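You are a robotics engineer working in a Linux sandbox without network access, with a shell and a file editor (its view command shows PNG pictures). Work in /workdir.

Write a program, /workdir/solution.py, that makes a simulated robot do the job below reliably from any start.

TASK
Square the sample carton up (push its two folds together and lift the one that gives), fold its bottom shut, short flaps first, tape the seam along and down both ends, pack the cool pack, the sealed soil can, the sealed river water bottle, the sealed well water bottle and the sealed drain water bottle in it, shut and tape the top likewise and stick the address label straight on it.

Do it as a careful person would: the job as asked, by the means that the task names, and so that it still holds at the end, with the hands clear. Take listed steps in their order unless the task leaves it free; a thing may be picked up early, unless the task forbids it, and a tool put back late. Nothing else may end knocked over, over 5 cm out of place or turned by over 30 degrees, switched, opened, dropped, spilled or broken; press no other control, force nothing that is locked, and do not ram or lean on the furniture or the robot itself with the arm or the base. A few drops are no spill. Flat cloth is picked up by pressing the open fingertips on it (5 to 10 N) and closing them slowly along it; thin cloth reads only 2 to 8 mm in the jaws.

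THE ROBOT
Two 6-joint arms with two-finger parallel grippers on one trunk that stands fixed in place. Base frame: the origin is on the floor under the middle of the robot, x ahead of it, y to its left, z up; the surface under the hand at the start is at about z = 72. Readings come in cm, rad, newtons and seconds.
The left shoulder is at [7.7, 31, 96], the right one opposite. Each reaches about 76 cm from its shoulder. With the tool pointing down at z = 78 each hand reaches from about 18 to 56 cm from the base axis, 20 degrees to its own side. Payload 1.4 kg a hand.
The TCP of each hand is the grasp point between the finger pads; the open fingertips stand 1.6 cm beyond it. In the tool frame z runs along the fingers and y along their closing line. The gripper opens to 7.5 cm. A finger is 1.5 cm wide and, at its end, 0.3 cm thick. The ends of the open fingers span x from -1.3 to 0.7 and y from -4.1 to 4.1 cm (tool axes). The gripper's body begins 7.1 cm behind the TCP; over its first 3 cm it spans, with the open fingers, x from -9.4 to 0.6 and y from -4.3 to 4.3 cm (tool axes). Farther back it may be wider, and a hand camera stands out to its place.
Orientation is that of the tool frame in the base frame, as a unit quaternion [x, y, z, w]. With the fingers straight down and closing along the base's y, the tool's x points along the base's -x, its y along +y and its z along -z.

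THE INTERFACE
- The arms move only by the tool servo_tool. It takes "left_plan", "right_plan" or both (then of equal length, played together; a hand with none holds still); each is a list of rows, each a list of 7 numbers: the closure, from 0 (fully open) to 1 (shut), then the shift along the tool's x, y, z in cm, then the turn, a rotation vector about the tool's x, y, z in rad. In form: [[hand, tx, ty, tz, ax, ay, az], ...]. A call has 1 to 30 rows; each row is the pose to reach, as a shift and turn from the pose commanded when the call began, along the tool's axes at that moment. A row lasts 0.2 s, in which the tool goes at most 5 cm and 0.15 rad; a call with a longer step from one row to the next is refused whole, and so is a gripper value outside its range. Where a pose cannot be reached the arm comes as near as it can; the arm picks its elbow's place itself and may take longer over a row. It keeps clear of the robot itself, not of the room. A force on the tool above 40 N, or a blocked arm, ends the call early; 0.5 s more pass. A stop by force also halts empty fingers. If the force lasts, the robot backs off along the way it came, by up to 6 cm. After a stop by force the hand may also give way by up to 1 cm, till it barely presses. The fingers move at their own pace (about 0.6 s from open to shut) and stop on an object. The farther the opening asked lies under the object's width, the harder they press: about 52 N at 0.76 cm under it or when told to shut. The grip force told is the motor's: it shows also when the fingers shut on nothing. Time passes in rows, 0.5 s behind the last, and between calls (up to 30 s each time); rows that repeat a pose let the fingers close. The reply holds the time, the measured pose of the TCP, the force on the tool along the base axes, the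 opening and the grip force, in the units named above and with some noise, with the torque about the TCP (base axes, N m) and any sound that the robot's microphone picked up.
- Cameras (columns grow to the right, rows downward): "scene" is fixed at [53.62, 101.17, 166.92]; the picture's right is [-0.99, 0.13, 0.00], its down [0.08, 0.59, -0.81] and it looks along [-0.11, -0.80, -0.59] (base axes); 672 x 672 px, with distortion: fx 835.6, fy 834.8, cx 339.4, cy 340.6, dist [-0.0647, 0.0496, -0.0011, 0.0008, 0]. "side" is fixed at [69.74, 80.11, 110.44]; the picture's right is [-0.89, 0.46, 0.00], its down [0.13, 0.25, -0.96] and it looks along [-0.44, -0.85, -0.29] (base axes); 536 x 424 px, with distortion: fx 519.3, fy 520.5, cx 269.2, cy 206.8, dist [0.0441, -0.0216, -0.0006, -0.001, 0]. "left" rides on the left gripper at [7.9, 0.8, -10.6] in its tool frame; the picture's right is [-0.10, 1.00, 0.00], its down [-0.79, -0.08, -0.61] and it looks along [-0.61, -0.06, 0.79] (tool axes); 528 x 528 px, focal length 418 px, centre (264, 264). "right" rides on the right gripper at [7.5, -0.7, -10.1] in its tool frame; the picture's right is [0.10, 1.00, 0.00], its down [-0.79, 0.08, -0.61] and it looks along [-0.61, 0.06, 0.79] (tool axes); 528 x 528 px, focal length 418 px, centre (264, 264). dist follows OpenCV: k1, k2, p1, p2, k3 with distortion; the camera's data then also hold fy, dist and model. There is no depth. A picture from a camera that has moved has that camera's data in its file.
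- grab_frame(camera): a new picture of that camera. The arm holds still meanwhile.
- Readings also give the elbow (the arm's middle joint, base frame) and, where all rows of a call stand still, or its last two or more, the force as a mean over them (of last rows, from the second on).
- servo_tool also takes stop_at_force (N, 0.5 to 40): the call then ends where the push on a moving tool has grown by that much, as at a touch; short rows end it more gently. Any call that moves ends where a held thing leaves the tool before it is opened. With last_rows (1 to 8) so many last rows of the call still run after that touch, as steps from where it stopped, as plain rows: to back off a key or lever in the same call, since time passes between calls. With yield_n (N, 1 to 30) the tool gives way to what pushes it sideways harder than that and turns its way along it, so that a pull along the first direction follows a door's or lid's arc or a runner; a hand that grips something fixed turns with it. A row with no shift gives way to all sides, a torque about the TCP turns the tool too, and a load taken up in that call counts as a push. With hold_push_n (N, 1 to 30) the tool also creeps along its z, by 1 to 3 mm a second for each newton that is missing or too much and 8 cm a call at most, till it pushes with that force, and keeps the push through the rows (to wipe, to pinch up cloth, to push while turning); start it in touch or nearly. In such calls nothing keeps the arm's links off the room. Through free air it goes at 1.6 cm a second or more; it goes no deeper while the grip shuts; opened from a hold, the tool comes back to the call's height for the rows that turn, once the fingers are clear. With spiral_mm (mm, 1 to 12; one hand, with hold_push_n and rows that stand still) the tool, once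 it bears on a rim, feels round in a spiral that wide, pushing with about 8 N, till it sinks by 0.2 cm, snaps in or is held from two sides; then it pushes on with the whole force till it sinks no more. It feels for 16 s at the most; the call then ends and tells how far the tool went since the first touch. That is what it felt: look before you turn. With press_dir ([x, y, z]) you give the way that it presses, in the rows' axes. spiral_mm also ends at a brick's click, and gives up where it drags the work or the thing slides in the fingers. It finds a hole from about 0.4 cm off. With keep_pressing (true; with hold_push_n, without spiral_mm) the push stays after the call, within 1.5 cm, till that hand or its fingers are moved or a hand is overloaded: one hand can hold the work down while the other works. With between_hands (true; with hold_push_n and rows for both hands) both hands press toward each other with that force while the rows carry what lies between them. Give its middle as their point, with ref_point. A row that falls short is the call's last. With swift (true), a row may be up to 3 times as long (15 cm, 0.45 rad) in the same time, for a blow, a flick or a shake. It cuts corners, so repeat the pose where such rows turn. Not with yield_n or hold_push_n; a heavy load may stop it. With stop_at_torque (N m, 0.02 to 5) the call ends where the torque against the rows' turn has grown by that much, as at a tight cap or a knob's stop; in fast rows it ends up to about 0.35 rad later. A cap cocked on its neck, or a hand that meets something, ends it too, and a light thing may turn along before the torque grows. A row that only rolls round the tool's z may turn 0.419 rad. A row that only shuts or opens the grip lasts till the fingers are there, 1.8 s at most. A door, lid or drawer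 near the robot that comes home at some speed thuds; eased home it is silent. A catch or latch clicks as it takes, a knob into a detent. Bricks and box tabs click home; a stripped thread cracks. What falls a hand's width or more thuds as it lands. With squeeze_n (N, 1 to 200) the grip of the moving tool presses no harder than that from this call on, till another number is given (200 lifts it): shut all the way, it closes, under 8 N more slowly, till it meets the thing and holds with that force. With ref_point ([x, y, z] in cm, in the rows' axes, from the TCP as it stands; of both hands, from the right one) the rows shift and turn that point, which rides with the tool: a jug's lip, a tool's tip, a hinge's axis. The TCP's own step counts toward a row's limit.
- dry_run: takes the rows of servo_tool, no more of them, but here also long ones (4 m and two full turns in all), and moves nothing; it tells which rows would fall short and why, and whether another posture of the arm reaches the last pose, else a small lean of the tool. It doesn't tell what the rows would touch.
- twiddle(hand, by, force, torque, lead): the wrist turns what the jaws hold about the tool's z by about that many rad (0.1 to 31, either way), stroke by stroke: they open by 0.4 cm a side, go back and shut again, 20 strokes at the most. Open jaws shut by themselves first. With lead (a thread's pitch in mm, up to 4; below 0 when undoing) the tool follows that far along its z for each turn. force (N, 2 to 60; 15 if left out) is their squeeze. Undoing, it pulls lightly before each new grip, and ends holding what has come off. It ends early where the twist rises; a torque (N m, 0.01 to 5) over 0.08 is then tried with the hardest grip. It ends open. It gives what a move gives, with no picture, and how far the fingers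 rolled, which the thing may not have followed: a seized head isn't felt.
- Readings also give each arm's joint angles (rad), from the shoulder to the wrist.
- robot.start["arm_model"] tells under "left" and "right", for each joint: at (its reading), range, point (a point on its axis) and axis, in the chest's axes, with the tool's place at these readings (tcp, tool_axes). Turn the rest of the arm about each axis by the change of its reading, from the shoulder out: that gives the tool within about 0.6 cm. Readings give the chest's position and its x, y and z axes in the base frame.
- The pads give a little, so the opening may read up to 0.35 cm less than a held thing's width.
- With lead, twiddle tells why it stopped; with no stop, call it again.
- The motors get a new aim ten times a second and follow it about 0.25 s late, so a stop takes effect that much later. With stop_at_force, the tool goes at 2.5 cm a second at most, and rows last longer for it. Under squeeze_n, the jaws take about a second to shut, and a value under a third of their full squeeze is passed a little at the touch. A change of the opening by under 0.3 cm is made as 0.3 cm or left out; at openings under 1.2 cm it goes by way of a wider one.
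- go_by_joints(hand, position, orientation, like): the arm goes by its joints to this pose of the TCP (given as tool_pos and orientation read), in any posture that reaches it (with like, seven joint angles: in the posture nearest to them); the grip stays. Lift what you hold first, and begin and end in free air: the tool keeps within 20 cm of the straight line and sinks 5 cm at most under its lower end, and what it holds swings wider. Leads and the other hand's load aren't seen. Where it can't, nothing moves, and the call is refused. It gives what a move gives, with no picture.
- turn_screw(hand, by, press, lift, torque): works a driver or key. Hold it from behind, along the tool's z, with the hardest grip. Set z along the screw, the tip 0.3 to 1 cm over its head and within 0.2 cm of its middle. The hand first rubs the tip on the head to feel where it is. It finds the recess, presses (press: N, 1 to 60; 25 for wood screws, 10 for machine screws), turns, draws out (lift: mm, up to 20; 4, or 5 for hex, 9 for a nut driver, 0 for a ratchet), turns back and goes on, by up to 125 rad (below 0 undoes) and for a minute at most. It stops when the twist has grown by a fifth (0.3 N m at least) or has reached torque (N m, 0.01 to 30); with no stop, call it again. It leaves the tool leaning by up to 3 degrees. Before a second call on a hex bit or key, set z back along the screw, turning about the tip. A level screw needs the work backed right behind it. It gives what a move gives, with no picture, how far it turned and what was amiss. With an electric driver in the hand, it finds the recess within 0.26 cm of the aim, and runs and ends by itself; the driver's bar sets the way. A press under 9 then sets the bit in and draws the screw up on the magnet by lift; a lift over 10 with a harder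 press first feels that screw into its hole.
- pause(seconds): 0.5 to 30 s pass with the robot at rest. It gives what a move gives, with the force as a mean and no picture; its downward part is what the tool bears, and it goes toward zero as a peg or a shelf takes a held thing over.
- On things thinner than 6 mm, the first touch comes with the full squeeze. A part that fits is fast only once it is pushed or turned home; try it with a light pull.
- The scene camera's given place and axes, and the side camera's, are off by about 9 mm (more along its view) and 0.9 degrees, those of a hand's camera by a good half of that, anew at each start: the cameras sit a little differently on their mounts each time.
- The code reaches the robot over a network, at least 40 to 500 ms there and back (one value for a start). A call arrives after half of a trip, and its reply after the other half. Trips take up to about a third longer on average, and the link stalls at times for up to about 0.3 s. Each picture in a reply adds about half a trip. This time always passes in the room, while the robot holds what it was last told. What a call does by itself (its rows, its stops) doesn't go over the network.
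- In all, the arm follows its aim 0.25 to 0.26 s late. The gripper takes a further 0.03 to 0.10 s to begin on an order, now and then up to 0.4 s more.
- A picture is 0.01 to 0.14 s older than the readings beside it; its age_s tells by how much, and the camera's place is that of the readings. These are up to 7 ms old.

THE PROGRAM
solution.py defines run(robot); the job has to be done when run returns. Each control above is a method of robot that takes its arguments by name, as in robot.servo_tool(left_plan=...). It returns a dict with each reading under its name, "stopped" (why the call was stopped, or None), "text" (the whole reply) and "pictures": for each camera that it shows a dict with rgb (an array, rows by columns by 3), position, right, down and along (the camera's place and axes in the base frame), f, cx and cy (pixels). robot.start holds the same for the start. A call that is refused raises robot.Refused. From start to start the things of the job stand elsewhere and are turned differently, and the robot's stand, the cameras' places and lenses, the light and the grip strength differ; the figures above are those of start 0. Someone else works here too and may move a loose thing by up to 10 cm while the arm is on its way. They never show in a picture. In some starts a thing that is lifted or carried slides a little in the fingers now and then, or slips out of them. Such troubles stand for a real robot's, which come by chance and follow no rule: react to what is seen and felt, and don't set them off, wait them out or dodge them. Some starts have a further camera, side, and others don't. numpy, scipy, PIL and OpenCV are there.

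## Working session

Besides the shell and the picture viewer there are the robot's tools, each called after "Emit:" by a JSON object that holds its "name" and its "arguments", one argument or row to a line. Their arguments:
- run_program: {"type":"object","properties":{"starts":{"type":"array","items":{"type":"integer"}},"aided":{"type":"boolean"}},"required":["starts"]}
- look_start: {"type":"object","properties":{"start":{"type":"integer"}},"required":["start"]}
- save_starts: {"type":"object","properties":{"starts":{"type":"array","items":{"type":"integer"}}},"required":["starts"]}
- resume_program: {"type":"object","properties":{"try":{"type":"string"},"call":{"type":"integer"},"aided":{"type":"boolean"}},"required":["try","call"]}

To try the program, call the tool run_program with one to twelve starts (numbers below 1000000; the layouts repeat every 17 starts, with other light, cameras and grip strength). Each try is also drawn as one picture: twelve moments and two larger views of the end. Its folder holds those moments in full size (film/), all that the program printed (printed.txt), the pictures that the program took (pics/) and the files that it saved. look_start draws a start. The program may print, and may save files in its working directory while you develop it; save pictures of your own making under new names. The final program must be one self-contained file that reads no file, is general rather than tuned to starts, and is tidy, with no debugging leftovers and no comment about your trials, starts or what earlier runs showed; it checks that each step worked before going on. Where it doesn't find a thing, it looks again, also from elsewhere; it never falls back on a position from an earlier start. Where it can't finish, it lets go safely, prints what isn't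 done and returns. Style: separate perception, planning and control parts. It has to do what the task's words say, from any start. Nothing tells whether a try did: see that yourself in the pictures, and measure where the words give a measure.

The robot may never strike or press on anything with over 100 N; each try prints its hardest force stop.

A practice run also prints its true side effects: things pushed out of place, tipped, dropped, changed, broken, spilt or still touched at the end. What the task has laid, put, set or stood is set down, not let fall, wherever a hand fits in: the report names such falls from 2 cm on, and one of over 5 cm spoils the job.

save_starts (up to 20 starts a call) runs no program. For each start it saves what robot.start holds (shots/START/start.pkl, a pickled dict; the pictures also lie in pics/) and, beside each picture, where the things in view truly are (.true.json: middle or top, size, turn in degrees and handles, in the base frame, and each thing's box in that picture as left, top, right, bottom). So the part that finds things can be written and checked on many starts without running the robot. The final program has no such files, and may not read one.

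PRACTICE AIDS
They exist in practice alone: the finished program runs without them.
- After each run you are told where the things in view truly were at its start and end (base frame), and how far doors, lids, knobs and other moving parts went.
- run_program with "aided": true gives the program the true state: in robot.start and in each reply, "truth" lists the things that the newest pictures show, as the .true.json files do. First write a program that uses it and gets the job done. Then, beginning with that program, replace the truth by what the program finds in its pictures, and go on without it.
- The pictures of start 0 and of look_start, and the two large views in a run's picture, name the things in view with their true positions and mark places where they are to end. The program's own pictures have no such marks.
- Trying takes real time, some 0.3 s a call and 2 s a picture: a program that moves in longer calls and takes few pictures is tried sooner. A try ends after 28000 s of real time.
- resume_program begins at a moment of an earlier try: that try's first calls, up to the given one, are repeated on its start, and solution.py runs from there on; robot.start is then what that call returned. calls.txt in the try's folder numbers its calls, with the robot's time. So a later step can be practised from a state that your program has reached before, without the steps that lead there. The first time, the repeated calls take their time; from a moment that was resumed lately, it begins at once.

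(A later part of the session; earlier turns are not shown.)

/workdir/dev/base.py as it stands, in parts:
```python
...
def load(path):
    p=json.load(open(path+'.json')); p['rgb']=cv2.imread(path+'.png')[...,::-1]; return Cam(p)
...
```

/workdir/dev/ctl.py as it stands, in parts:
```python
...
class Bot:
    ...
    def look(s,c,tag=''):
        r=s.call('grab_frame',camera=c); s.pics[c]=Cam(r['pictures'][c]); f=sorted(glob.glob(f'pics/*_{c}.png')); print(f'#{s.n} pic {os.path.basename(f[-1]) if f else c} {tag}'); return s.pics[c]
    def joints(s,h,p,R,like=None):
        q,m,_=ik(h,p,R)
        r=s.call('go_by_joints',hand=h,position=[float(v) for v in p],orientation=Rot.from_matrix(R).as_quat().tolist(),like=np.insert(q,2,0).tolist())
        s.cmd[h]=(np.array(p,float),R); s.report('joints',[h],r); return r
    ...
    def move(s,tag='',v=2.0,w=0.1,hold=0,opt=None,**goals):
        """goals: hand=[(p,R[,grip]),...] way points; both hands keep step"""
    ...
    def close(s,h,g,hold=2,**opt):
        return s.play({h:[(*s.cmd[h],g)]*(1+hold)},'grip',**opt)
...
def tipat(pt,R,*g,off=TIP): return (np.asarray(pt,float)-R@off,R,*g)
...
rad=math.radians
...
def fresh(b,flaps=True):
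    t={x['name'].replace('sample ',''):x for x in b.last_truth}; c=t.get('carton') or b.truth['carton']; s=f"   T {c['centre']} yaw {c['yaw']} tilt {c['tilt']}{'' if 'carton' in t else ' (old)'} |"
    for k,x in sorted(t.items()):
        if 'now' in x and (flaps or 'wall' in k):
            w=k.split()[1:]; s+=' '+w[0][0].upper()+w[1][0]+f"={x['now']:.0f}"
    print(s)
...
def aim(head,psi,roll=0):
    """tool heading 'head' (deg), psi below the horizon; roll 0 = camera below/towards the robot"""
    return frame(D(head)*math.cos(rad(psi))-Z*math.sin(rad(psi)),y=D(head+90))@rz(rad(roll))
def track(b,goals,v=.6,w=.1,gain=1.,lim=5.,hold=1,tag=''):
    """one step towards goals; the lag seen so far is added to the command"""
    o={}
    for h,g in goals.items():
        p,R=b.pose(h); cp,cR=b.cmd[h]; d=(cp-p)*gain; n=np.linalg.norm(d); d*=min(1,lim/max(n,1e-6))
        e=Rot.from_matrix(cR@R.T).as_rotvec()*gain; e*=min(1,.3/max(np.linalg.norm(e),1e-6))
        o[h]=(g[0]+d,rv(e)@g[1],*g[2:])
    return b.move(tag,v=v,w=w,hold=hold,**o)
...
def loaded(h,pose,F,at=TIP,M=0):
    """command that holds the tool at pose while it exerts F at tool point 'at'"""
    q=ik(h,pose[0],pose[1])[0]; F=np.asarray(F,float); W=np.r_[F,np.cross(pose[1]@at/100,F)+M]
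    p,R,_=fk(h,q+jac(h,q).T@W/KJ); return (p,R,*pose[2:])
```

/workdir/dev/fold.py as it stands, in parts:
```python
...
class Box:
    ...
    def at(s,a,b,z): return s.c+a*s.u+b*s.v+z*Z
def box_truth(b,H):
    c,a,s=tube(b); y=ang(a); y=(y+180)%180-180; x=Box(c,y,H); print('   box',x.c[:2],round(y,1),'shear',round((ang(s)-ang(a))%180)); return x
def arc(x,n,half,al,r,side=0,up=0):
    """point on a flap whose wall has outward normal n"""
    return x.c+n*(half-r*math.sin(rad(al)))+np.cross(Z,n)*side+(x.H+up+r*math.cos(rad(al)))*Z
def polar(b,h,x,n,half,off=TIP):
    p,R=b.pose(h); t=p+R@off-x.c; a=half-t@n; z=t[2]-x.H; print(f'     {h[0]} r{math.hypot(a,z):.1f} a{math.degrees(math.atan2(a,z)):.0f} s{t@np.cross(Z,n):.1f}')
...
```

```bash
cd /workdir/dev; cat base.py kin.py col.py ctl.py
```

```text
import numpy as np, cv2, math, pickle, json
from scipy.spatial.transform import Rotation as Rot
def unit(v):
    v=np.asarray(v,float); return v/np.linalg.norm(v,axis=-1,keepdims=True)
class Cam:
    def __init__(s,p):
        s.rgb=p.get('rgb'); s.pos=np.array(p['position'],float)
        R=np.array([p['right'],p['down'],p['along']],float).T
        u,_,vt=np.linalg.svd(R); s.R=u@vt
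        s.K=np.array([[p['f'],0,p['cx']],[0,p.get('fy',p['f']),p['cy']],[0,0,1.]])
        s.dist=np.array(p.get('dist',np.zeros(5)),float)
    def proj(s,P):
        P=np.asarray(P,float); q=(P-s.pos)@s.R
        x=q[...,0]/q[...,2]; y=q[...,1]/q[...,2]; k1,k2,p1,p2,k3=s.dist
        r2=x*x+y*y; g=1+r2*(k1+r2*(k2+r2*k3))
        xd=x*g+2*p1*x*y+p2*(r2+2*x*x); yd=y*g+p1*(r2+2*y*y)+2*p2*x*y
        return np.stack([s.K[0,0]*xd+s.K[0,2],s.K[1,1]*yd+s.K[1,2]],-1)
    def ray(s,uv):
        uv=np.asarray(uv,float); n=cv2.undistortPoints(uv.reshape(-1,1,2),s.K,s.dist).reshape(-1,2)
        return (np.c_[n,np.ones(len(n))]@s.R.T).reshape(uv.shape[:-1]+(3,))
    def at_z(s,uv,z):
        d=s.ray(uv); return s.pos+d*((z-s.pos[2])/d[...,2:3])
def load(path):
    p=json.load(open(path+'.json')); p['rgb']=cv2.imread(path+'.png')[...,::-1]; return Cam(p)
def truth(i):
    t={}
    for c in ['scene','side','left','right']:
        try:
            for x in json.load(open(f'/workdir/shots/{i}/pics/000_{c}.true.json'))['things']: t[x['name']]=x
        except FileNotFoundError: pass
    return t
def ortho(cam,z,x0,x1,y0,y1,res):
    xs=np.arange(x1,x0,-res); ys=np.arange(y1,y0,-res)
    X,Y=np.meshgrid(xs,ys,indexing='ij'); P=np.stack([X,Y,X*0+z],-1)
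    uv=cam.proj(P).astype(np.float32); uv[((P-cam.pos)@cam.R[:,2])<5]=-1
    return cv2.remap(np.ascontiguousarray(cam.rgb[...,::-1]),uv[...,0],uv[...,1],cv2.INTER_LINEAR)
from base import *
BASE={'left':np.array([6.,30.,96.]),'right':np.array([6.,-30.,96.])}
SGN={'left':-1,'right':1}
R0=np.array([[0,0,1.],[0,1,0],[-1,0,0]])
L1=26.4; L2=math.hypot(24.5,6); BEND=math.atan2(6,24.5); L3=7.4; TCP=np.array([4.4,0,16.63])
LO=np.array([-2.583,-1.536,0.035,-1.536,0.035,-2.059]); HI=np.array([3.019,2.059,3.054,1.536,3.107,2.059])
def rx(a): c,s=math.cos(a),math.sin(a); return np.array([[1,0,0],[0,c,-s],[0,s,c]])
def ry(a): c,s=math.cos(a),math.sin(a); return np.array([[c,0,s],[0,1,0],[-s,0,c]])
def rz(a): c,s=math.cos(a),math.sin(a); return np.array([[c,-s,0],[s,c,0],[0,0,1]])
def rv(v): return Rot.from_rotvec(v).as_matrix()
def fk(h,q):
    g=SGN[h]; A=rz(g*q[0]); S=BASE[h]+2*A[:,0]
    E=S+A@ry(q[1])@[0,0,L1]; P=E+A@ry(q[1]+q[2]-math.pi/2)@[24.5,0,6]
    B=A@ry(q[1]+q[2]-math.pi/2+q[3]); W=P+L3*B[:,0]
    R=B@rz(-g*(q[4]-math.pi/2))@rx(g*q[5])@R0
    return W+R@TCP,R,(S,E,P,W)
def ik(h,p,R):
    """vectorised; returns q (...,6), margin (...), points"""
    p=np.asarray(p,float); R=np.asarray(R,float); g=SGN[h]
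    W=p-R@TCP; d=W-BASE[h]; yaw=np.arctan2(d[...,1],d[...,0])
    f=np.stack([np.cos(yaw),np.sin(yaw),0*yaw],-1); n=np.stack([-np.sin(yaw),np.cos(yaw),0*yaw],-1)
    z=np.broadcast_to(R[...,2],W.shape); x=np.broadcast_to(R[...,0],W.shape); y=np.broadcast_to(R[...,1],W.shape)
    side=np.arcsin(np.clip((z*n).sum(-1),-1,1)); a=np.arctan2(-z[...,2],(z*f).sum(-1))
    a=np.where(a<-math.pi/2,a+2*math.pi,a)
    r=np.hypot(d[...,0],d[...,1])-2-L3*np.cos(a); hh=d[...,2]+L3*np.sin(a)
    D=np.hypot(r,hh); c=(D*D-L1*L1-L2*L2)/(2*L1*L2)
    e=np.arccos(np.clip(c,-1,1)); q2=np.arctan2(r,hh)-np.arctan2(L2*np.sin(e),L1+L2*np.cos(e)); q3=e+BEND
    q4=a-(q2+q3-math.pi/2)
    up=f*np.sin(a)[...,None]+np.array([0,0,1.])*np.cos(a)[...,None]
    roll=np.arctan2((y*up).sum(-1),-(x*up).sum(-1))
    q=np.stack([g*yaw,q2,q3,q4,math.pi/2-g*side,g*roll],-1)
    m=np.minimum(np.minimum(q-LO,HI-q).min(-1),(L1+L2-D)/10)
    S=BASE[h]+2*f; E=S+L1*(f*np.sin(q2)[...,None]+np.array([0,0,1.])*np.cos(q2)[...,None])
    P=W-L3*(f*np.cos(a)[...,None]-np.array([0,0,1.])*np.sin(a)[...,None])
    return q,m,(S,E,P,W)
def frame(z,x=None,y=None):
    z=unit(z)
    if y is not None: y=np.asarray(y,float); y=unit(y-z*(y@z)); x=np.cross(y,z)
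    else: x=np.asarray(x,float); x=unit(x-z*(x@z)); y=np.cross(z,x)
    return np.array([x,y,z]).T
DOWN=np.array([[-1,0,0],[0,1,0],[0,0,-1.]])
if __name__=='__main__':
    for i in range(0,17,4):
        s=pickle.load(open(f'/workdir/shots/{i}/start.pkl','rb'))
        for h in BASE:
            q=np.delete(s[h+'_joint angles'],2); p,R,_=fk(h,q)
            Rm=Rot.from_quat(s[h+'_orientation']).as_matrix()
            print(np.round(p-s[h+'_tool_pos'],2),np.round(Rot.from_matrix(R.T@Rm).as_rotvec(),3),np.round(ik(h,p,R)[0]-q,4))
    rng=np.random.default_rng(0)
    for k in range(6):
        h=['left','right'][k%2]; q=np.array([0,.6,1.5,0,1.57,0])+rng.uniform(-.9,.9,6); p,R,_=fk(h,q); print(np.round(ik(h,p,R)[0]-q,4))
from kin import *
Z=np.array([0,0,1.])
# x, y beyond the half gap, z, radius
FING=np.array([[.1,.2,1.15,.5],[-.1,.3,.2,.75],[-1.4,.3,-.3,.6],[-.3,.5,-1.2,1.],[-2.4,.5,-1.4,.9],[-.6,.9,-2.9,1.4],[-3,.8,-3,1.3],[-5.2,.8,-3.4,1.1],[-7.3,1.,-4.4,1.1],
 [-.8,1.4,-5,1.7],[-3.5,1.4,-5,1.7],[-6.2,1.4,-5.4,1.6],[-8.4,1.5,-5.2,1.3],[-.9,2.,-6.6,1.7],[-8,2.,-6.4,1.6]])
BODY=np.array([[x,y,-7.6,1.9] for x in (-1,-4.4,-7.8) for y in (-3,0,3)]+[[-8,0,-10.3,2],[-4.4,0,-11,3.1],[-4.4,0,-14,3.1],[-4.4,0,-17,3.3],[1,0,-12.2,.9],[4.5,0,-12.2,.9],[8.2,0,-12.,1.9]])
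RAD=np.r_[FING[:,3],FING[:,3],BODY[:,3],[3.3,3.3,3.5,4.]+[3.2]*5+[4.5]+[3.3]*4]
NF=2*len(FING); NH=NF+len(BODY)
def spheres(h,p,R,gap=0.):
    p=np.asarray(p,float); q,m,(S,E,P,W)=ik(h,p,R); R=np.broadcast_to(R,W.shape+(3,))
    f=FING[:,:3]+[0,gap/2,0]; loc=np.vstack([f,f*[1,-1,1],BODY[:,:3]])
    hand=np.broadcast_to(p,W.shape)[...,None,:]+np.einsum('...ij,kj->...ki',R,loc)
    d=(W-P)/L3; n=unit(np.cross(Z,S-BASE[h])); up=np.cross(d,n); fa=unit(P-E); K=E+6*unit(np.cross(fa,n)*24.5+fa*6)
    arm=[W+3.5*up,W+6.5*up,(W+P)/2+2*up,P]+[P+(K-P)*t for t in (.2,.4,.6,.8,1)]+[E]+[E+(S-E)*t for t in (.2,.4,.6,.8)]
    return np.concatenate([hand,np.stack(arm,-2)],-2),m
def box(c,half,R=np.eye(3)): return ('box',np.array(c,float),np.array(half,float),R)
def cyl(c,r,z0,z1): return ('cyl',np.array([c[0],c[1],(z0+z1)/2]),np.array([r,(z1-z0)/2]),None)
def sdf(o,P):
    k,c,half,R=o
    d=np.abs((P-c)@R)-half if k=='box' else np.stack([np.hypot(P[...,0]-c[0],P[...,1]-c[1]),np.abs(P[...,2]-c[2])],-1)-half
    return np.linalg.norm(np.maximum(d,0),axis=-1)+np.minimum(d.max(-1),0)
BEAM=box([3.8,0,82.4],[11.9,43.3,2.6])
TRUNK=[BEAM,cyl([0,0],6.5,0,85),cyl([-3.5,0],2.5,85,170),cyl([6,30],4.5,85,99),cyl([6,-30],4.5,85,99)]
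def clear(S,obs,sel=slice(None)):
    return np.min([(sdf(o,S[...,sel,:])-RAD[sel]).min(-1) for o in obs],0)
def self_clear(S): return np.minimum(clear(S,TRUNK[:3]),clear(S,TRUNK[3:],slice(0,NH+6)))
def pair_clear(A,B): return (np.linalg.norm(A[...,:,None,:]-B[...,None,:,:],axis=-1)-RAD[:,None]-RAD).min((-1,-2))
def draw_box(im,c,o,col=(0,255,255)):
    _,cc,half,R=o; P=np.array([[x,y,z] for x in (-1,1) for y in (-1,1) for z in (-1,1)])*half@R.T+cc
    for i in range(8):
        for j in (1,2,4):
            if not i&j: cv2.polylines(im,[np.int32(c.proj(np.linspace(P[i],P[i|j],6)))],False,col,1)
from col import *
import os, glob, time
np.set_printoptions(precision=2,suppress=True,linewidth=200)
HANDS=('left','right')
class Short(Exception): pass
class Bot:
    def __init__(s,robot):
        s.robot=robot; s.r=robot.start; s.n=0; s.truth={}; s.mem={}; s.log=[]
        s.cmd={h:s.pose(h) for h in HANDS}; s.grip={h:0. for h in HANDS}
        s.pics={c:Cam(p) for c,p in s.r.get('pictures',{}).items()}
        s._truth(s.r)
        if s.r.get('t',0)>0.01 or 't' not in s.r: s.restore()
    def restore(s):
        tr,call=open('/workdir/dev/resume.txt').read().split()
        st=pickle.load(open(glob.glob(f'/workdir/runs/{tr}*/state/{call}.pkl')[0],'rb'))
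        s.cmd,s.grip,s.mem,s.r,s.truth=st; s.last_truth=s.r.get('truth',[]); s.n=int(call); print('resumed',tr,call,'t',s.r['t'],s.robot.start.get('t'))
    def _truth(s,r):
        if 'truth' in r: s.last_truth=r['truth']
        for x in r.get('truth',[]): s.truth[x['name'].replace('sample ','').replace('sealed ','')]=x
    def save(s):
        os.makedirs('state',exist_ok=True)
        pickle.dump((s.cmd,s.grip,s.mem,{k:v for k,v in s.r.items() if k!='pictures'},s.truth),open(f'state/{s.n}.pkl','wb'))
    def call(s,name,**k):
        s.save(); s.n+=1
        r=getattr(s.robot,name)(**k); s._truth(r)
        if 'left_tool_pos' in r: s.r=r
        return r
    def pose(s,h): return np.array(s.r[h+'_tool_pos']),Rot.from_quat(s.r[h+'_orientation']).as_matrix()
    def q(s,h): return np.delete(s.r[h+'_joint angles'],2)
    def force(s,h): return np.array(s.r.get(h+'_mean force',s.r[h+'_force']))
    def gap(s,h): return s.r[h+'_finger_gap']
    def look(s,c,tag=''):
        r=s.call('grab_frame',camera=c); s.pics[c]=Cam(r['pictures'][c]); f=sorted(glob.glob(f'pics/*_{c}.png')); print(f'#{s.n} pic {os.path.basename(f[-1]) if f else c} {tag}'); return s.pics[c]
    def joints(s,h,p,R,like=None):
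        q,m,_=ik(h,p,R)
        r=s.call('go_by_joints',hand=h,position=[float(v) for v in p],orientation=Rot.from_matrix(R).as_quat().tolist(),like=np.insert(q,2,0).tolist())
        s.cmd[h]=(np.array(p,float),R); s.report('joints',[h],r); return r
    def report(s,tag,hands,r):
        out=[]
        for h in hands:
            p,R=s.pose(h); cp,cR=s.cmd[h]
            f=lambda v,n=1:','.join(f'{x:.{n}f}' for x in v)
            out.append(f"{h[0].upper()} p{f(p)} d{f(p-cp)} a{np.degrees(Rot.from_matrix(R@cR.T).magnitude()):.0f} F{f(s.force(h),0)} g{s.gap(h):.1f}")
        print(f"#{s.n} {tag}",' | '.join(out),r['stopped'] or '')
        for l in r['text'].split('\n'):
            if not l.startswith(('t:','stops so far','stopped in','left_','right_','chest','left joints allow','right joints allow')): print('    !',l[:220])
    def play(s,paths,tag='',**opt):
        """paths: hand -> list of (p,R,grip); one row each"""
        n=len(next(iter(paths.values())))
        for a in range(0,n,30):
            k={}
            for h,pl in paths.items():
                cp,cR=s.cmd[h]
                k[h+'_plan']=[[float(g)]+(cR.T@(p-cp)).tolist()+Rot.from_matrix(cR.T@R).as_rotvec().tolist() for p,R,g in pl[a:a+30]]
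            r=s.call('servo_tool',**k,**opt)
            bad=bool(r['stopped']) or any('out of reach' in x for x in r)
            for h,pl in paths.items():
                p,R,g=pl[a:a+30][-1]; s.cmd[h]=(np.array(p,float),R); s.grip[h]=g
            s.report(tag,list(paths),r)
            if bad:
                for h in paths: s.cmd[h]=s.pose(h)
                if not ('stop_at_force' in opt or s.mem.get('lenient')): raise Short()
                return False
        return True
    def move(s,tag='',v=2.0,w=0.1,hold=0,opt=None,**goals):
        """goals: hand=[(p,R[,grip]),...] way points; both hands keep step"""
        goals={h:(g if isinstance(g,list) else [g]) for h,g in goals.items()}
        cur={h:(*s.cmd[h],s.grip[h]) for h in goals}; paths={h:[] for h in goals}
        for i in range(max(map(len,goals.values()))):
            nx={}; n=1
            for h,g in goals.items():
                t=g[min(i,len(g)-1)]; c=cur[h]
                nx[h]=(c[0] if t[0] is None else np.array(t[0],float),c[1] if t[1] is None else t[1],t[2] if len(t)>2 else c[2])
                n=max(n,math.ceil(np.linalg.norm(nx[h][0]-c[0])/v-1e-6),math.ceil(Rot.from_matrix(c[1].T@nx[h][1]).magnitude()/w-1e-6))
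            for h in goals:
                a,b=cur[h],nx[h]; d=Rot.from_matrix(a[1].T@b[1]).as_rotvec()
                paths[h]+=[(a[0]+(b[0]-a[0])*j/n,a[1]@rv(d*j/n),a[2]+(b[2]-a[2])*j/n) for j in range(1,n+1)]
            cur=nx
        for h in goals: paths[h]+=[paths[h][-1]]*hold
        return s.play(paths,tag,**(opt or {}))
    def close(s,h,g,hold=2,**opt):
        return s.play({h:[(*s.cmd[h],g)]*(1+hold)},'grip',**opt)
Z=np.array([0,0,1.]); TIP=np.array([0.1,0,1.6])
def tipat(pt,R,*g,off=TIP): return (np.asarray(pt,float)-R@off,R,*g)
def show(b,flaps=True):
    t=b.truth; c=t['carton']; s=f"   T carton {c['centre']} yaw {c['yaw']} tilt {c['tilt']} |"
    for k,x in t.items():
        if 'now' in x and (flaps or 'wall' in k): s+=' '+''.join(w[0] for w in k.split()[1:]).replace('bb','Bb').replace('bt','Bt')+f"={x['now']:.0f}"
    print(s)
CAMOFF={'left':(np.array([7.95,.77,-10.6]),frame([-.61,-.06,.79],x=[-.1,1,0])),'right':(np.array([7.9,-.77,-10.5]),frame([-.61,.06,.79],x=[.1,1,0]))}
def view_pose(h,eye,target,up=0.2,obs=(),gap=7.5):
    """tool pose whose camera stands at eye and shows target above the picture's middle"""
    d=unit(np.asarray(target,float)-eye); best=None
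    for a in range(0,360,10):
        C=frame(d,x=np.cross(d,Z)+[1e-4,0,0])@rz(math.radians(a))@rx(-up); R=C@CAMOFF[h][1].T; p=eye-R@CAMOFF[h][0]
        S,m=spheres(h,p,R,gap); sc=min(m,.4,self_clear(S)/8,((S[:,2]-RAD).min()-72)/10,clear(S,obs)/8 if obs else 9)+.01*m
        if best is None or sc>best[0]: best=(sc,p,R)
    print('view margin',round(best[0],2)); return best[1:]
rad=math.radians
def geo(b):
    c=b.truth['carton']; a=rad(c['yaw']); u=np.array([math.cos(a),math.sin(a),0]); v=np.cross(Z,u); c=np.array(c['centre']); c[2]=72
    return c,u,v
def fresh(b,flaps=True):
    t={x['name'].replace('sample ',''):x for x in b.last_truth}; c=t.get('carton') or b.truth['carton']; s=f"   T {c['centre']} yaw {c['yaw']} tilt {c['tilt']}{'' if 'carton' in t else ' (old)'} |"
    for k,x in sorted(t.items()):
        if 'now' in x and (flaps or 'wall' in k):
            w=k.split()[1:]; s+=' '+w[0][0].upper()+w[1][0]+f"={x['now']:.0f}"
    print(s)
def tube(b):
    """centre, long vector (left->right wall), short vector (front->back wall)"""
    t={x['name'].replace('sample ',''):np.array(x['centre']) for x in b.last_truth if 'centre' in x}
    f,k,l,r=(t.get('carton'+n) for n in ('',' back wall',' left wall',' right wall'))
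    c=(f+k)/2 if f is not None and k is not None else (l+r)/2
    a=(r-c if r is not None else c-l); s=(k-c if k is not None else c-f)
    return c,unit(a),unit(s)
def chk(h,poses,gap=0):
    out=[]
    for p in poses:
        S,m=spheres(h,p[0],p[1],gap); out.append(f'{float(m):.2f}/{float(self_clear(S)):.0f}')
    print('   chk',h,' '.join(out))
def D(a): return np.array([math.cos(rad(a)),math.sin(rad(a)),0])
def ang(v): return math.degrees(math.atan2(v[1],v[0]))
def aim(head,psi,roll=0):
    """tool heading 'head' (deg), psi below the horizon; roll 0 = camera below/towards the robot"""
    return frame(D(head)*math.cos(rad(psi))-Z*math.sin(rad(psi)),y=D(head+90))@rz(rad(roll))
def track(b,goals,v=.6,w=.1,gain=1.,lim=5.,hold=1,tag=''):
    """one step towards goals; the lag seen so far is added to the command"""
    o={}
    for h,g in goals.items():
        p,R=b.pose(h); cp,cR=b.cmd[h]; d=(cp-p)*gain; n=np.linalg.norm(d); d*=min(1,lim/max(n,1e-6))
        e=Rot.from_matrix(cR@R.T).as_rotvec()*gain; e*=min(1,.3/max(np.linalg.norm(e),1e-6))
        o[h]=(g[0]+d,rv(e)@g[1],*g[2:])
    return b.move(tag,v=v,w=w,hold=hold,**o)
KJ=np.array([80,80,80,10,10,10.])
def jac(h,q):
    p,R,_=fk(h,q); J=np.zeros((6,6))
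    for i in range(6):
        d=np.zeros(6); d[i]=1e-5; p2,R2,_=fk(h,q+d); J[:3,i]=(p2-p)/1e-3; J[3:,i]=Rot.from_matrix(R2@R.T).as_rotvec()/1e-5
    return J
def loaded(h,pose,F,at=TIP,M=0):
    """command that holds the tool at pose while it exerts F at tool point 'at'"""
    q=ik(h,pose[0],pose[1])[0]; F=np.asarray(F,float); W=np.r_[F,np.cross(pose[1]@at/100,F)+M]
    p,R,_=fk(h,q+jac(h,q).T@W/KJ); return (p,R,*pose[2:])
```

```bash
cd /workdir/dev; cat fold.py gun.py exp.py dry.py mont.py lg
```

```text
from ctl import *
class Box:
    def __init__(s,c,yaw,H): s.c=np.array([c[0],c[1],72.]); s.yaw=yaw; s.u=D(yaw); s.v=D(yaw+90); s.H=H
    def at(s,a,b,z): return s.c+a*s.u+b*s.v+z*Z
def box_truth(b,H):
    c,a,s=tube(b); y=ang(a); y=(y+180)%180-180; x=Box(c,y,H); print('   box',x.c[:2],round(y,1),'shear',round((ang(s)-ang(a))%180)); return x
def arc(x,n,half,al,r,side=0,up=0):
    """point on a flap whose wall has outward normal n"""
    return x.c+n*(half-r*math.sin(rad(al)))+np.cross(Z,n)*side+(x.H+up+r*math.cos(rad(al)))*Z
def polar(b,h,x,n,half,off=TIP):
    p,R=b.pose(h); t=p+R@off-x.c; a=half-t@n; z=t[2]-x.H; print(f'     {h[0]} r{math.hypot(a,z):.1f} a{math.degrees(math.atan2(a,z)):.0f} s{t@np.cross(Z,n):.1f}')
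def short_flap(b,h,x,other=None,als=(0,15,30,45,60,75,90,105,120,135),r=6.2,side=0,turn=0,ps=(45,65,75)):
    k=-1 if h=='left' else 1; n=k*x.u; head=ang(-n)
    def P(al,r=r,up=0): return tipat(arc(x,n,11.5,al,r,side,up),aim(head+np.interp(al,[0,90],[turn,0]),np.interp(al,[0,90,135],ps)),1)
    a0=als[0]-25
    b.move(**{h:[P(a0,up=5),P(a0)]},hold=1)
    for al in als:
        track(b,{h:P(al),**(other or {})},gain=.85); fresh(b); polar(b,h,x,n,11.5)
    b.move(**{h:[P(a) for a in (110,90,70)]+[P(60,up=7)]},v=1,hold=1); fresh(b)
SKI=np.array([-4.95,0,-1.2])
def ski(x,a,side,z,tilt=31.6,lean=0):
    t=rad(tilt); R=rv(x.u*rad(lean))@frame(-Z*math.cos(t)-x.u*math.sin(t),x=-x.u)
    return tipat(x.at(a,side,z),R,1,off=SKI)
def roll(x,al,ins=2.5,r=5.3,ps=15,g=None,down=0):
    Q=rv(x.u*rad(al)); tip=x.at(-11.5+ins,8,x.H-down)+Q@Z*r
    return tipat(tip,Q@aim(x.yaw,ps),*([] if g is None else [g]))
from ctl import *
ROLLER=np.array([14.15,-5.05,0])
def grasp_in_gun(beta,x=-6.,dz=-0.5):
    """tool pose in the gun frame"""
    b=math.radians(beta); return np.array([x,-1.7,dz]),frame([math.sin(b),0,-math.cos(b)],y=[0,1,0])
def gun_pose(roller,t,phi,cant=0):
    """roller centre, travel direction, lean in degrees -> gun centre, axes"""
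    f=math.radians(phi); gx=-math.sin(f)*t-math.cos(f)*Z; gz=np.cross(Z,t); G=rv(t*math.radians(cant))@np.array([gx,np.cross(gz,gx),gz]).T
    return roller-G@ROLLER,G
def tool_for(g,gr): return g[0]+g[1]@gr[0],g[1]@gr[1]
def flipg(gr): return gr[0],gr[1]@rz(math.pi)
def gun_truth(b):
    g=b.truth['red tape gun']; return np.array(g['centre']),rz(math.radians(g['yaw']))
def gshow(b):
    print('   G',{k:v for k,v in b.truth['red tape gun'].items() if k in('centre','yaw','tilt','handles')},[ (k,v) for k,v in b.truth.items() if 'tape' in k and 'gun' not in k])
from fold import *
def main(b):
    x=box_truth(b,18.1); u,v=x.u,x.v; U=x.yaw; H=x.H
    def N(n,al): return -n*math.cos(rad(al))-Z*math.sin(rad(al))
    def P(al,r=6.3,up=0,a=3): return tipat(arc(x,-v,8,al,r,a,up),aim(U+128,np.interp(al,[0,90],[35,60])),1)
    def L(al,up=0,r=5.5,g=0,roll=0): return tipat(arc(x,v,8,al,r,6,up+.2),rv(-u*rad(roll))@aim(U,55),1-g/7.5,off=TIP+[0,g/2,0])
    b.move(right=(b.cmd['right'][0]+6*u,None)); b.joints('right',*P(-25,up=6,a=2)[:2]); b.move(right=P(-25),hold=1)
    b.move(left=[(b.cmd['left'][0]+7*Z,aim(U,40),1),L(5,4),L(15)],hold=1)
    b.move(left=[loaded('left',L(al),f*N(v,al+10)) for al,f in ((33,0),(45,4),(60,6),(75,7),(90,8))],v=.6,hold=1); fresh(b); polar(b,'left',x,v,8)
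    b.move(left=loaded('left',L(90),-16*Z),v=.6,hold=1); fresh(b); polar(b,'left',x,v,8)
    x=box_truth(b,18.1)
    for al,f in ((0,1),(15,5),(30,6.5),(45,6.5),(60,6.5),(75,6.5),(90,8)):
        b.move(right=loaded('right',P(al),f*N(-v,al)),v=.6,hold=1); fresh(b); polar(b,'right',x,-v,8)
    b.look('side')
    b.move(left=[loaded('left',L(90),-6*Z),loaded('left',L(90,r=5.8,g=4.2,roll=-6),-5*Z),loaded('left',L(90,r=5.8,g=4.2),-15*Z)],v=.4,hold=2); fresh(b)
    b.move(right=[P(90),P(80,up=8,a=6)],v=1,hold=1); fresh(b); b.look('side'); b.look('left')
    b.mem['box']=(x.c,x.yaw)
"""offline check of exp.main with an ideal robot"""
import sys; sys.path.insert(0,'/workdir/dev')
from ctl import *
import ctl, exp
class Fake:
    def __init__(s):
        tr,call=open('/workdir/dev/resume.txt').read().split()
        if call=='0': s.start=pickle.load(open(f'/workdir/shots/{tr}/start.pkl','rb')); s.start['truth']=list(truth(int(tr)).values()); s.r=dict(s.start); s.P={h:(np.array(s.r[h+'_tool_pos']),Rot.from_quat(s.r[h+'_orientation']).as_matrix()) for h in HANDS}; s.g={h:0 for h in HANDS}
        else:
            st=pickle.load(open(glob.glob(f'/workdir/runs/{tr}*/state/{call}.pkl')[0],'rb')); s.start=st[3]; s.r=dict(st[3]); s.P=dict(st[0]); s.g=dict(st[1]); s.r['truth']=s.start['truth']=list(st[4].values())
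        s.n=int(call)
    def rep(s):
        s.n+=1
        for h in HANDS: s.r[h+'_tool_pos']=s.P[h][0]; s.r[h+'_orientation']=Rot.from_matrix(s.P[h][1]).as_quat(); s.r[h+'_finger_gap']=7.5*(1-s.g[h])
        return {**{k:v for k,v in s.r.items() if 'out of reach' not in k},'stopped':None,'text':''}
    def check(s):
        S={}; o={}
        for h in HANDS:
            S[h],m=spheres(h,*s.P[h],7.5*(1-s.g[h])); o[h[0]+'ik']=m*10; o[h[0]+'self']=self_clear(S[h]); o[h[0]+'tab']=(S[h][:,2]-RAD).min()-71
        o['pair']=pair_clear(S['left'],S['right']); return o
    def warn(s,os_):
        w={k:round(float(min(o[k] for o in os_)),1) for k in os_[0]}; w={k:v for k,v in w.items() if v<1}
        if w: print(f'  WARN #{s.n+1}',w)
    def servo_tool(s,left_plan=None,right_plan=None,**k):
        P0=dict(s.P); o=[]
        for i in range(len(left_plan or right_plan)):
            for h,pl in (('left',left_plan),('right',right_plan)):
                if pl: r=pl[i]; s.P[h]=(P0[h][0]+P0[h][1]@r[1:4],P0[h][1]@rv(r[4:])); s.g[h]=r[0]
            o.append(s.check())
        s.warn(o); return s.rep()
    def go_by_joints(s,hand,position,orientation,like):
        s.P[hand]=(np.array(position),Rot.from_quat(orientation).as_matrix()); s.warn([s.check()]); return s.rep()
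    def pause(s,**k): return s.rep()
    def grab_frame(s,**k): return s.rep()
Bot.save=lambda s:0; Bot.report=lambda *a:0; Bot.look=lambda s,c,tag='':s.call('grab_frame') and None
exp.fresh=ctl.fresh=lambda *a,**k:0; exp.gshow=lambda *a:0
exp.main(Bot(Fake())); print('dry done')
import sys,glob,cv2,numpy as np,os
# usage: mont.py run cols size patterns...
def mont(files,cols,size,out='/workdir/tmp/z.png'):
    ims=[]
    for f in files:
        im=cv2.imread(f) if isinstance(f,str) else f
        sc=size/max(im.shape[:2]); im=cv2.resize(im,None,fx=sc,fy=sc,interpolation=cv2.INTER_AREA if sc<1 else cv2.INTER_CUBIC)
        o=np.zeros((size,size,3),np.uint8); o[:im.shape[0],:im.shape[1]]=im[:size,:size]
        if isinstance(f,str): cv2.putText(o,os.path.basename(f)[:-4],(4,16),0,.55,(0,255,255),2)
        ims.append(o)
    while len(ims)%cols: ims.append(ims[0]*0)
    cv2.imwrite(out,np.vstack([np.hstack(ims[i:i+cols]) for i in range(0,len(ims),cols)]))
if __name__=='__main__':
    run=sorted(glob.glob(f'/workdir/runs/{sys.argv[1]}*'))[-1]; fs=[]
    for p in sys.argv[4:] or ['*']:
        fs+=[f for f in sorted(glob.glob(f'{run}/pics/{p}*.png')) if '000_' not in f or p.startswith('000')]
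    print(run,len(fs)); mont(fs,int(sys.argv[2]),int(sys.argv[3]))
#!/bin/bash
d=$(ls -d /workdir/runs/${1:-}* | tail -1); echo $d; cut -c1-${W:-190} $d/log.txt | tail -${2:-80}
```

```bash
cd /workdir; python3 - <<'E'
import json
t=json.load(open('/workdir/shots/7/pics/000_scene.true.json'))
for x in t['things']: print(x)
print([k for k in t])
E
dev/lg 033 60 | grep -v pic; cat runs/033_start7/exp_copy.py
```

```text
{'name': 'sample carton', 'centre': [36.3, 14.1, 72.2], 'size': [23.0, 10.1, 0.4], 'yaw': -70.0, 'tilt': 0, 'foot_top_z': [72.0, 72.3]}
{'name': 'cool pack', 'centre': [31.0, 35.9, 73.2], 'size': [10.8, 5.2, 2.4], 'yaw': -28.0, 'tilt': 0, 'foot_top_z': [72.0, 74.4], 'box': [187, 314, 235, 341]}
{'name': 'sample carton inside', 'top': [32.1, 12.6, 80.3], 'size': [21.8, 14.8], 'yaw': -70.0}
{'name': 'sealed soil can', 'centre': [43.6, 46.7, 73.6], 'size': [5.4, 5.4, 3.2], 'yaw': -84.0, 'tilt': 0, 'foot_top_z': [72.0, 75.2], 'box': [220, 264, 243, 287]}
{'name': 'sealed river water bottle', 'centre': [56.0, 19.3, 75.8], 'size': [3.9, 3.9, 7.6], 'yaw': 133.0, 'tilt': 0, 'foot_top_z': [72.0, 79.6], 'box': [331, 293, 349, 326]}
{'name': 'sealed well water bottle', 'centre': [48.2, 33.5, 75.8], 'size': [3.9, 3.9, 7.6], 'yaw': 167.0, 'tilt': 0, 'foot_top_z': [72.0, 79.6], 'box': [268, 275, 286, 306]}
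{'name': 'sealed drain water bottle', 'centre': [55.4, 54.7, 75.8], 'size': [3.9, 3.9, 7.6], 'yaw': 44.0, 'tilt': 0, 'foot_top_z': [72.0, 79.6], 'box': [244, 218, 261, 248]}
{'name': 'address label', 'centre': [58.8, 42.0, 79.5], 'size': [7.6, 11.4, 0.0], 'yaw': -82.0, 'tilt': 0, 'foot_top_z': [79.4, 79.6], 'box': [263, 223, 316, 260]}
{'name': 'red tape gun', 'centre': [44.2, -27.6, 74.9], 'size': [30.7, 12.5, 5.8], 'yaw': 10.0, 'tilt': 0, 'foot_top_z': [72.0, 77.8], 'handles': [[35.3, -30.9, 74.9]], 'box': [410, 503, 464, 570]}
{'name': 'sample carton right bottom flap', 'centre': [34.6, -7.2, 72.5], 'handles': [[30.7, -5.9, 72.4]], 'moves': 'turns', 'axis': [-0.33, 0.94, -0.03], 'pivot': [38.5, -5.9, 72.5], 'now': -0.0, 'shut_open': [90.0, 0.0]}
{'name': 'sample carton back bottom flap', 'centre': [33.1, -4.0, 73.1], 'handles': [[31.3, -8.6, 73.1]], 'moves': 'turns', 'axis': [0.33, -0.94, 0.0], 'pivot': [36.9, -2.7, 73.1], 'now': 0.0, 'shut_open': [90.0, 0.0], 'box': [269, 402, 387, 459]}
{'name': 'sample carton right wall', 'centre': [42.9, -4.3, 72.5], 'moves': 'turns', 'axis': [-0.94, -0.33, 0.0], 'pivot': [40.2, 3.2, 72.3], 'now': 2.0, 'shut_open': [90.0, 0.0]}
{'name': 'sample carton back wall', 'centre': [41.7, -1.0, 73.1], 'moves': 'turns', 'axis': [-0.94, -0.33, 0.0], 'pivot': [45.5, -11.8, 72.9], 'now': 178.0, 'shut_open': [90.0, 0.0], 'box': [289, 367, 411, 453]}
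['time_s', 'things']
/workdir/runs/033_start7
resumed 031 92 t 163.1 163.1
   box [43.  -1.3] -71.1 shear 87
#93  L p44.8,17.2,96.1 d-0.3,-0.2,0.2 a1 F-1,0,1 g5.3 
#94 joints R p39.0,2.5,100.0 d-0.0,0.1,-0.6 a1 F-0,-1,-0 g0.0 
#95  R p38.8,2.4,96.5 d-0.1,-0.1,-0.2 a1 F3,2,0 g0.0 
#97  R p39.1,2.5,94.8 d-0.0,-0.0,-0.0 a1 F1,0,0 g0.0 
   T [35.1, -3.5, 85.1] yaw -71.0 tilt 90 | Bb=-2 Bw=93 Fb=-1 Ft=0 Lb=63 Lt=-1 Lw=87 Rb=58 Rw=87
#98  R p39.0,2.6,93.7 d0.1,0.2,0.8 a1 F1,0,4 g0.0 
   T [35.1, -3.6, 85.1] yaw -71.0 tilt 90 | Bb=-2 Bw=93 Fb=-1 Ft=0 Lb=69 Lt=-1 Lw=87 Rb=64 Rw=87
#99  R p39.1,2.8,92.4 d0.1,0.5,1.7 a3 F0,-0,3 g0.0 
   T [35.1, -3.6, 85.1] yaw -71.0 tilt 90 | Bb=-2 Bw=93 Fb=-2 Ft=0 Lb=80 Lt=-1 Lw=87 Rb=73 Rw=87
#100  R p39.0,2.7,91.9 d0.2,0.7,2.1 a3 F-0,-0,4 g0.0 
   T [35.1, -3.6, 85.1] yaw -71.0 tilt 90 | Bb=-2 Bw=92 Fb=-1 Ft=0 Lb=84 Lt=-1 Lw=88 Rb=77 Rw=88
#101  L p46.8,11.4,95.9 d-0.4,0.2,-0.0 a0 F-2,0,0 g5.3 
#103 grip L p47.1,11.5,95.9 d-0.0,0.3,0.0 a1 F-2,0,0 g0.3 
   T [35.0, -3.7, 85.1] yaw -71.0 tilt 90 | Bb=3 Bw=92 Fb=-1 Ft=1 Lb=84 Lt=-1 Lw=88 Rb=77
#104  L p46.4,11.1,95.7 d0.4,0.4,0.7 a2 F1,2,3 g0.3 | R p39.1,2.5,91.8 d0.3,0.4,1.8 a2 F-1,-1,3 g0.0 
   T [35.1, -4.1, 85.1] yaw -72.0 tilt 90 | Bb=13 Bw=90 Fb=-1 Ft=0 Lb=86 Lt=-1 Lw=90 Rb=78
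#105  L p45.3,10.6,95.5 d0.6,0.4,1.2 a4 F2,4,8 g0.3 | R p39.0,2.4,91.7 d0.2,0.2,1.7 a2 F0,0,3 g0.0 
   T [34.9, -4.5, 85.1] yaw -73.0 tilt 89 | Bb=22 Bw=88 Fb=-1 Ft=1 Lb=86 Lt=-1 Lw=91 Rb=79 Rw=92
#106  L p44.4,10.2,95.6 d0.8,0.3,2.2 a6 F2,6,10 g0.6 | R p38.7,2.5,91.8 d-0.2,0.1,1.6 a2 F1,-1,2 g0.0 
   T [34.6, -4.7, 85.1] yaw -73.0 tilt 88 | Bb=27 Bw=88 Fb=-1 Ft=0 Lb=87 Lt=-1 Lw=92 Rb=80 Rw=92
#107  L p43.2,9.5,93.5 d0.5,-0.2,1.4 a2 F1,2,3 g0.3 | R p39.1,2.5,91.4 d0.0,0.2,1.2 a1 F-2,-1,2 g0.0 
   T [35.4, -5.3, 85.2] yaw -71.0 tilt 90 | Bb=50 Bw=88 Fb=-1 Ft=1 Lb=89 Lt=-1 Lw=92 Rb=85
#110  R p38.7,2.3,101.8 d0.1,0.0,-0.9 a1 F0,-1,-1 g0.0 
   T [35.4, -5.3, 85.2] yaw -71.0 tilt 90 | Bb=50 Bt=1 Bw=88 Fb=-1 Ft=1 Lb=89 Lt=-1 Lw=92 Rb=85
#111  L p42.6,9.5,92.7 d0.4,-0.3,1.0 a2 F1,-0,3 g0.3 
   T [35.4, -5.3, 85.2] yaw -71.0 tilt 90 | Bb=60 Bt=1 Bw=88 Fb=-1 Ft=1 Lb=89 Lt=-1 Lw=92 Rb=86
#112  L p42.0,9.5,91.6 d0.2,-0.2,0.8 a2 F-0,0,2 g0.3 
   T [35.4, -5.2, 85.2] yaw -71.0 tilt 89 | Bb=71 Bt=1 Bw=88 Fb=-1 Ft=0 Lb=89 Lt=-1 Lw=92 Rb=88
#114  L p43.2,9.9,93.9 d-0.1,-0.0,-0.3 a0 F-1,-2,-0 g0.3 
#115 grip L p43.2,10.0,94.0 d-0.1,0.1,-0.3 a0 F-0,-0,-1 g2.7 
#116  L p41.9,15.0,94.3 d0.2,-0.2,-0.1 a0 F1,-1,-1 g2.7 
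   T [35.2, -5.2, 85.1] yaw -70.0 tilt 90 | Bb=33 Bw=88 Fb=-1 Lb=88 Lt=-1 Lw=92 Rb=82 Rw=92
from fold import *
def main(b):
    x=box_truth(b,18.1); u,v=x.u,x.v; U=x.yaw; H=x.H
    b.move(left=[(b.cmd['left'][0]-3*u,None),roll(x,0,ins=-4,g=.3)])
    b.joints('right',*ski(x,0,-2.6,H+9)[:2])
    b.move(right=ski(x,0,-2.6,H+5),hold=1); b.look('side')
    for z in (3,1.2,-.3,-.5): track(b,{'right':ski(x,0,-2.6,H+z)},gain=.85); fresh(b)
    hold={'right':ski(x,0,-2.6,H-.5)}
    b.move(left=roll(x,0),v=1,hold=1); b.look('side'); b.close('left',1); fresh(b)
    for al in (12,24,36,46): track(b,{'left':roll(x,al,down=.7),**hold},gain=.6); fresh(b)
    b.look('side'); b.look('scene')
    b.move(right=ski(x,0,-3,H+11),v=1,hold=1); fresh(b)
    for al in (58,70): track(b,{'left':roll(x,al,down=.7)},gain=.6); fresh(b)
    b.look('side')
    b.move(left=roll(x,45),hold=1); b.close('left',.65); b.move(left=roll(x,42,ins=-3),v=1,hold=1); fresh(b); b.look('scene')
```

View /workdir/start0/pics/000_scene.png

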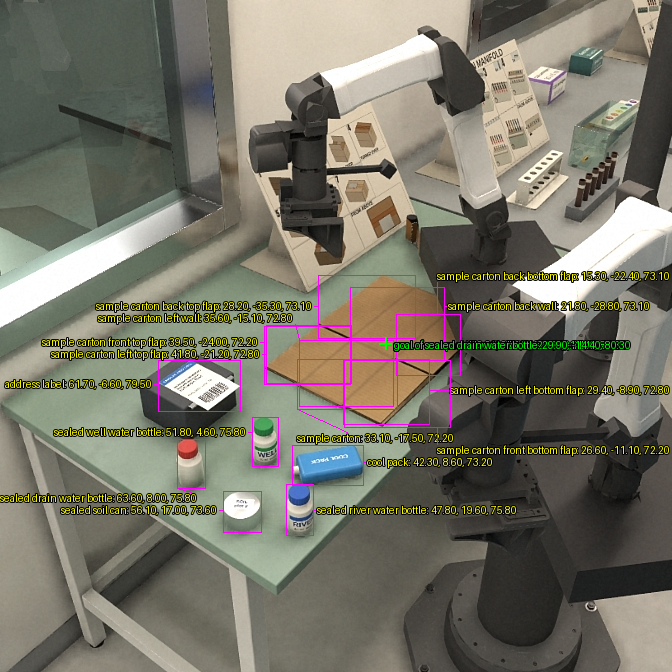

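```bash
cd /workdir; cat >> dev/fold.py <<'E'
def roll2(x,k,al,ins=2.5,r=6.,ps=10,g=None,down=0):
    """k=+1 far flap, -1 near flap"""
    Q=rv(k*x.u*rad(al)); tip=x.at(-11.5+ins,8*k,x.H-down)+Q@Z*r
    return tipat(tip,Q@aim(x.yaw,ps),*([] if g is None else [g]))
E
cat > dev/exp.py <<'E'
from fold import *
def main(b):
    x=box_truth(b,18.1); u,v=x.u,x.v; U=x.yaw; H=x.H
    b.move(left=[roll2(x,1,30,ins=-4),roll2(x,-1,0,ins=-4,g=.4)],v=3,w=.14)
    track(b,{'left':roll2(x,-1,0,ins=-2)}); b.move(left=(b.cmd['left'][0]+4.5*u,None),v=1,hold=1); b.close('left',1); fresh(b)
    b.move(left=[loaded('left',roll2(x,-1,al),-4*Z,M=-u*m) for al,m in ((0,.1),(15,.35),(30,.4),(45,.4),(60,.4),(78,.4))],v=.6,w=.08,hold=2); fresh(b); b.look('side')
    x=box_truth(b,18.1); u,v=x.u,x.v; U=x.yaw
    b.move(left=roll2(x,-1,42),hold=1); b.close('left',.65); b.move(left=roll2(x,-1,40,ins=-3),v=1,hold=1); fresh(b)
    x=box_truth(b,18.1); u,v=x.u,x.v; U=x.yaw
    def N(n,al): return -n*math.cos(rad(al))-Z*math.sin(rad(al))
    def P(al,r=6.,up=0,a=1): return tipat(arc(x,-v,8,al,r,a,up+.2),aim(U+135,55),1)
    def L(al,up=0,r=5.9,g=4.2,a=3): return tipat(arc(x,v,8,al,r,a,up+.2),aim(U,45),1-g/7.5,off=TIP+[0,g/2,0])
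    b.move(right=(b.cmd['right'][0]+6*u,None)); b.joints('right',*P(15,up=6)[:2])
    b.move(left=[(b.cmd['left'][0]+7*Z,aim(U,40),1),L(20,4,g=0),L(25,g=0)],right=[P(15,up=6),P(20,up=3),P(25)],hold=1); b.look('side')
    for al,f in ((40,1),(55,3),(70,5),(90,8)):
        g=np.interp(al,[70,90],[0,0])
        b.move(left=loaded('left',L(al,g=g),f*N(v,al)),right=loaded('right',P(al),f*N(-v,al)),v=.6,hold=1); fresh(b); polar(b,'left',x,v,8); polar(b,'right',x,-v,8)
    b.look('side')
    b.move(left=[loaded('left',L(90),-8*Z),loaded('left',L(90),-16*Z)],v=.4,hold=2); fresh(b)
    b.move(right=[P(90),P(80,up=8,a=6)],v=1,hold=1); fresh(b); b.look('side'); b.look('left')
E
echo "033 116" > dev/resume.txt; python3 dev/dry.py | grep -v "^     "
```

```text
resumed 033 116 t 198.1 198.1
   box [42.8  -2.15] -69.9 shear 92
   box [42.8  -2.15] -69.9 shear 92
   box [42.8  -2.15] -69.9 shear 92
  WARN #126 {'rik': 0.8}
  WARN #130 {'pair': 0.9}
  WARN #131 {'pair': -0.7}
  WARN #132 {'pair': -1.0}
  WARN #133 {'pair': -0.9}
  WARN #135 {'pair': -0.9}
dry done
```

```bash
cd /workdir; sed -i 's/aim(U+135,55)/aim(U+135,45)/; s/aim(U,45),1-g/aim(U,35),1-g/' dev/exp.py; python3 dev/dry.py | grep -v "^     "
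```

```text
resumed 033 116 t 198.1 198.1
   box [42.8  -2.15] -69.9 shear 92
   box [42.8  -2.15] -69.9 shear 92
   box [42.8  -2.15] -69.9 shear 92
  WARN #126 {'rik': 0.8}
dry done
```

Emit:
{"name": "resume_program", "arguments": {
  "try": "033_start7",
  "call": 116,
  "aided": true
}}

```text
start 7: the program ran to its end; ended at 245 s after 22 calls; force stops 0; side effects: pk carton back bottom is still touched; pk carton front bottom is still touched; picture: runs/036_start7/film.png
truly, at the start (base frame, cm): sample carton middle [36.3, 14.1, 72.2], turned -70.0 degrees; cool pack middle [31.0, 35.9, 73.2], turned -28.0 degrees; sample carton inside top [32.1, 12.6, 80.3], turned -70.0 degrees; sealed soil can middle [43.6, 46.7, 73.6], turned -84.0 degrees; sealed river water bottle middle [56.0, 19.3, 75.8], turned 133.0 degrees; sealed well water bottle middle [48.2, 33.5, 75.8], turned 167.0 degrees; sealed drain water bottle middle [55.4, 54.7, 75.8], turned 44.0 degrees; address label middle [58.8, 42.0, 79.5], turned -82.0 degrees; red tape gun middle [44.2, -27.6, 74.9], turned 10.0 degrees; sample carton right bottom flap middle [34.6, -7.2, 72.5], turned to -0.0 degrees (shut 90.0, open 0.0); sample carton back bottom flap middle [33.1, -4.0, 73.1], turned to 0.0 degrees (shut 90.0, open 0.0); sample carton right wall middle [42.9, -4.3, 72.5], turned to 2.0 degrees (shut 90.0, open 0.0); sample carton back wall middle [41.7, -1.0, 73.1], turned to 178.0 degrees (shut 90.0, open 0.0)
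truly, at the end (base frame, cm): sample carton middle [33.5, -6.2, 85.1], turned -73.0 degrees; cool pack middle [31.0, 35.9, 73.2], turned -28.0 degrees; sample carton inside top [41.3, -3.7, 89.6], turned -73.0 degrees; sealed soil can middle [43.6, 46.7, 73.6], turned -84.0 degrees; sealed river water bottle middle [56.0, 19.3, 75.8], turned 133.0 degrees; sealed well water bottle middle [48.2, 33.5, 75.8], turned 167.0 degrees; sealed drain water bottle middle [55.4, 54.7, 75.8], turned 44.0 degrees; address label middle [58.8, 42.0, 79.5], turned -82.0 degrees; sample carton left bottom flap middle [39.0, 3.5, 89.8], turned to 90.0 degrees (shut 90.0, open 0.0); sample carton back bottom flap middle [45.2, -2.5, 90.2], turned to 90.3 degrees (shut 90.0, open 0.0); sample carton front bottom flap middle [37.3, -5.0, 90.2], turned to 89.6 degrees (shut 90.0, open 0.0); sample carton left wall middle [37.8, 7.4, 85.1], turned to 89.9 degrees (shut 90.0, open 0.0); sample carton back wall middle [49.1, -1.3, 85.1], turned to 90.1 degrees (shut 90.0, open 0.0); sample carton right bottom flap middle [43.5, -11.0, 89.8], turned to 90.0 degrees (shut 90.0, open 0.0); sample carton right wall middle [44.8, -14.9, 85.1], turned to 89.9 degrees (shut 90.0, open 0.0); sample carton left top flap middle [37.8, 7.5, 76.4], turned to -1.1 degrees (shut 90.0, open 0.0)
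truly, parts that move: sample carton right bottom flap turns from 90 (shut) to 0 (open) degrees: -0 at the start, -0 to 90 on the way, 90 at the end; sample carton back bottom flap turns from 90 (shut) to 0 (open) degrees: 0 at the start, 0 to 90.3 on the way, 90.3 at the end; sample carton right wall turns from 90 (shut) to 0 (open) degrees: 2 at the start, 2 to 92.1 on the way, 89.9 at the end; sample carton back wall turns from 90 (shut) to 0 (open) degrees: 178 at the start, 87.9 to 178 on the way, 90.1 at the end; sample carton left bottom flap turns from 90 (shut) to 0 (open) degrees: 88.7 at the start, 86.1 to 90 on the way, 90 at the end; sample carton left wall turns from 90 (shut) to 0 (open) degrees: 92.1 at the start, 88.5 to 92.1 on the way, 89.9 at the end; sample carton front bottom flap turns from 90 (shut) to 0 (open) degrees: -1.4 at the start, -1.5 to 90.3 on the way, 89.6 at the end; sample carton left top flap turns from 90 (shut) to 0 (open) degrees: -1.1 at the start, -1.1 to -1.1 on the way, -1.1 at the end
```

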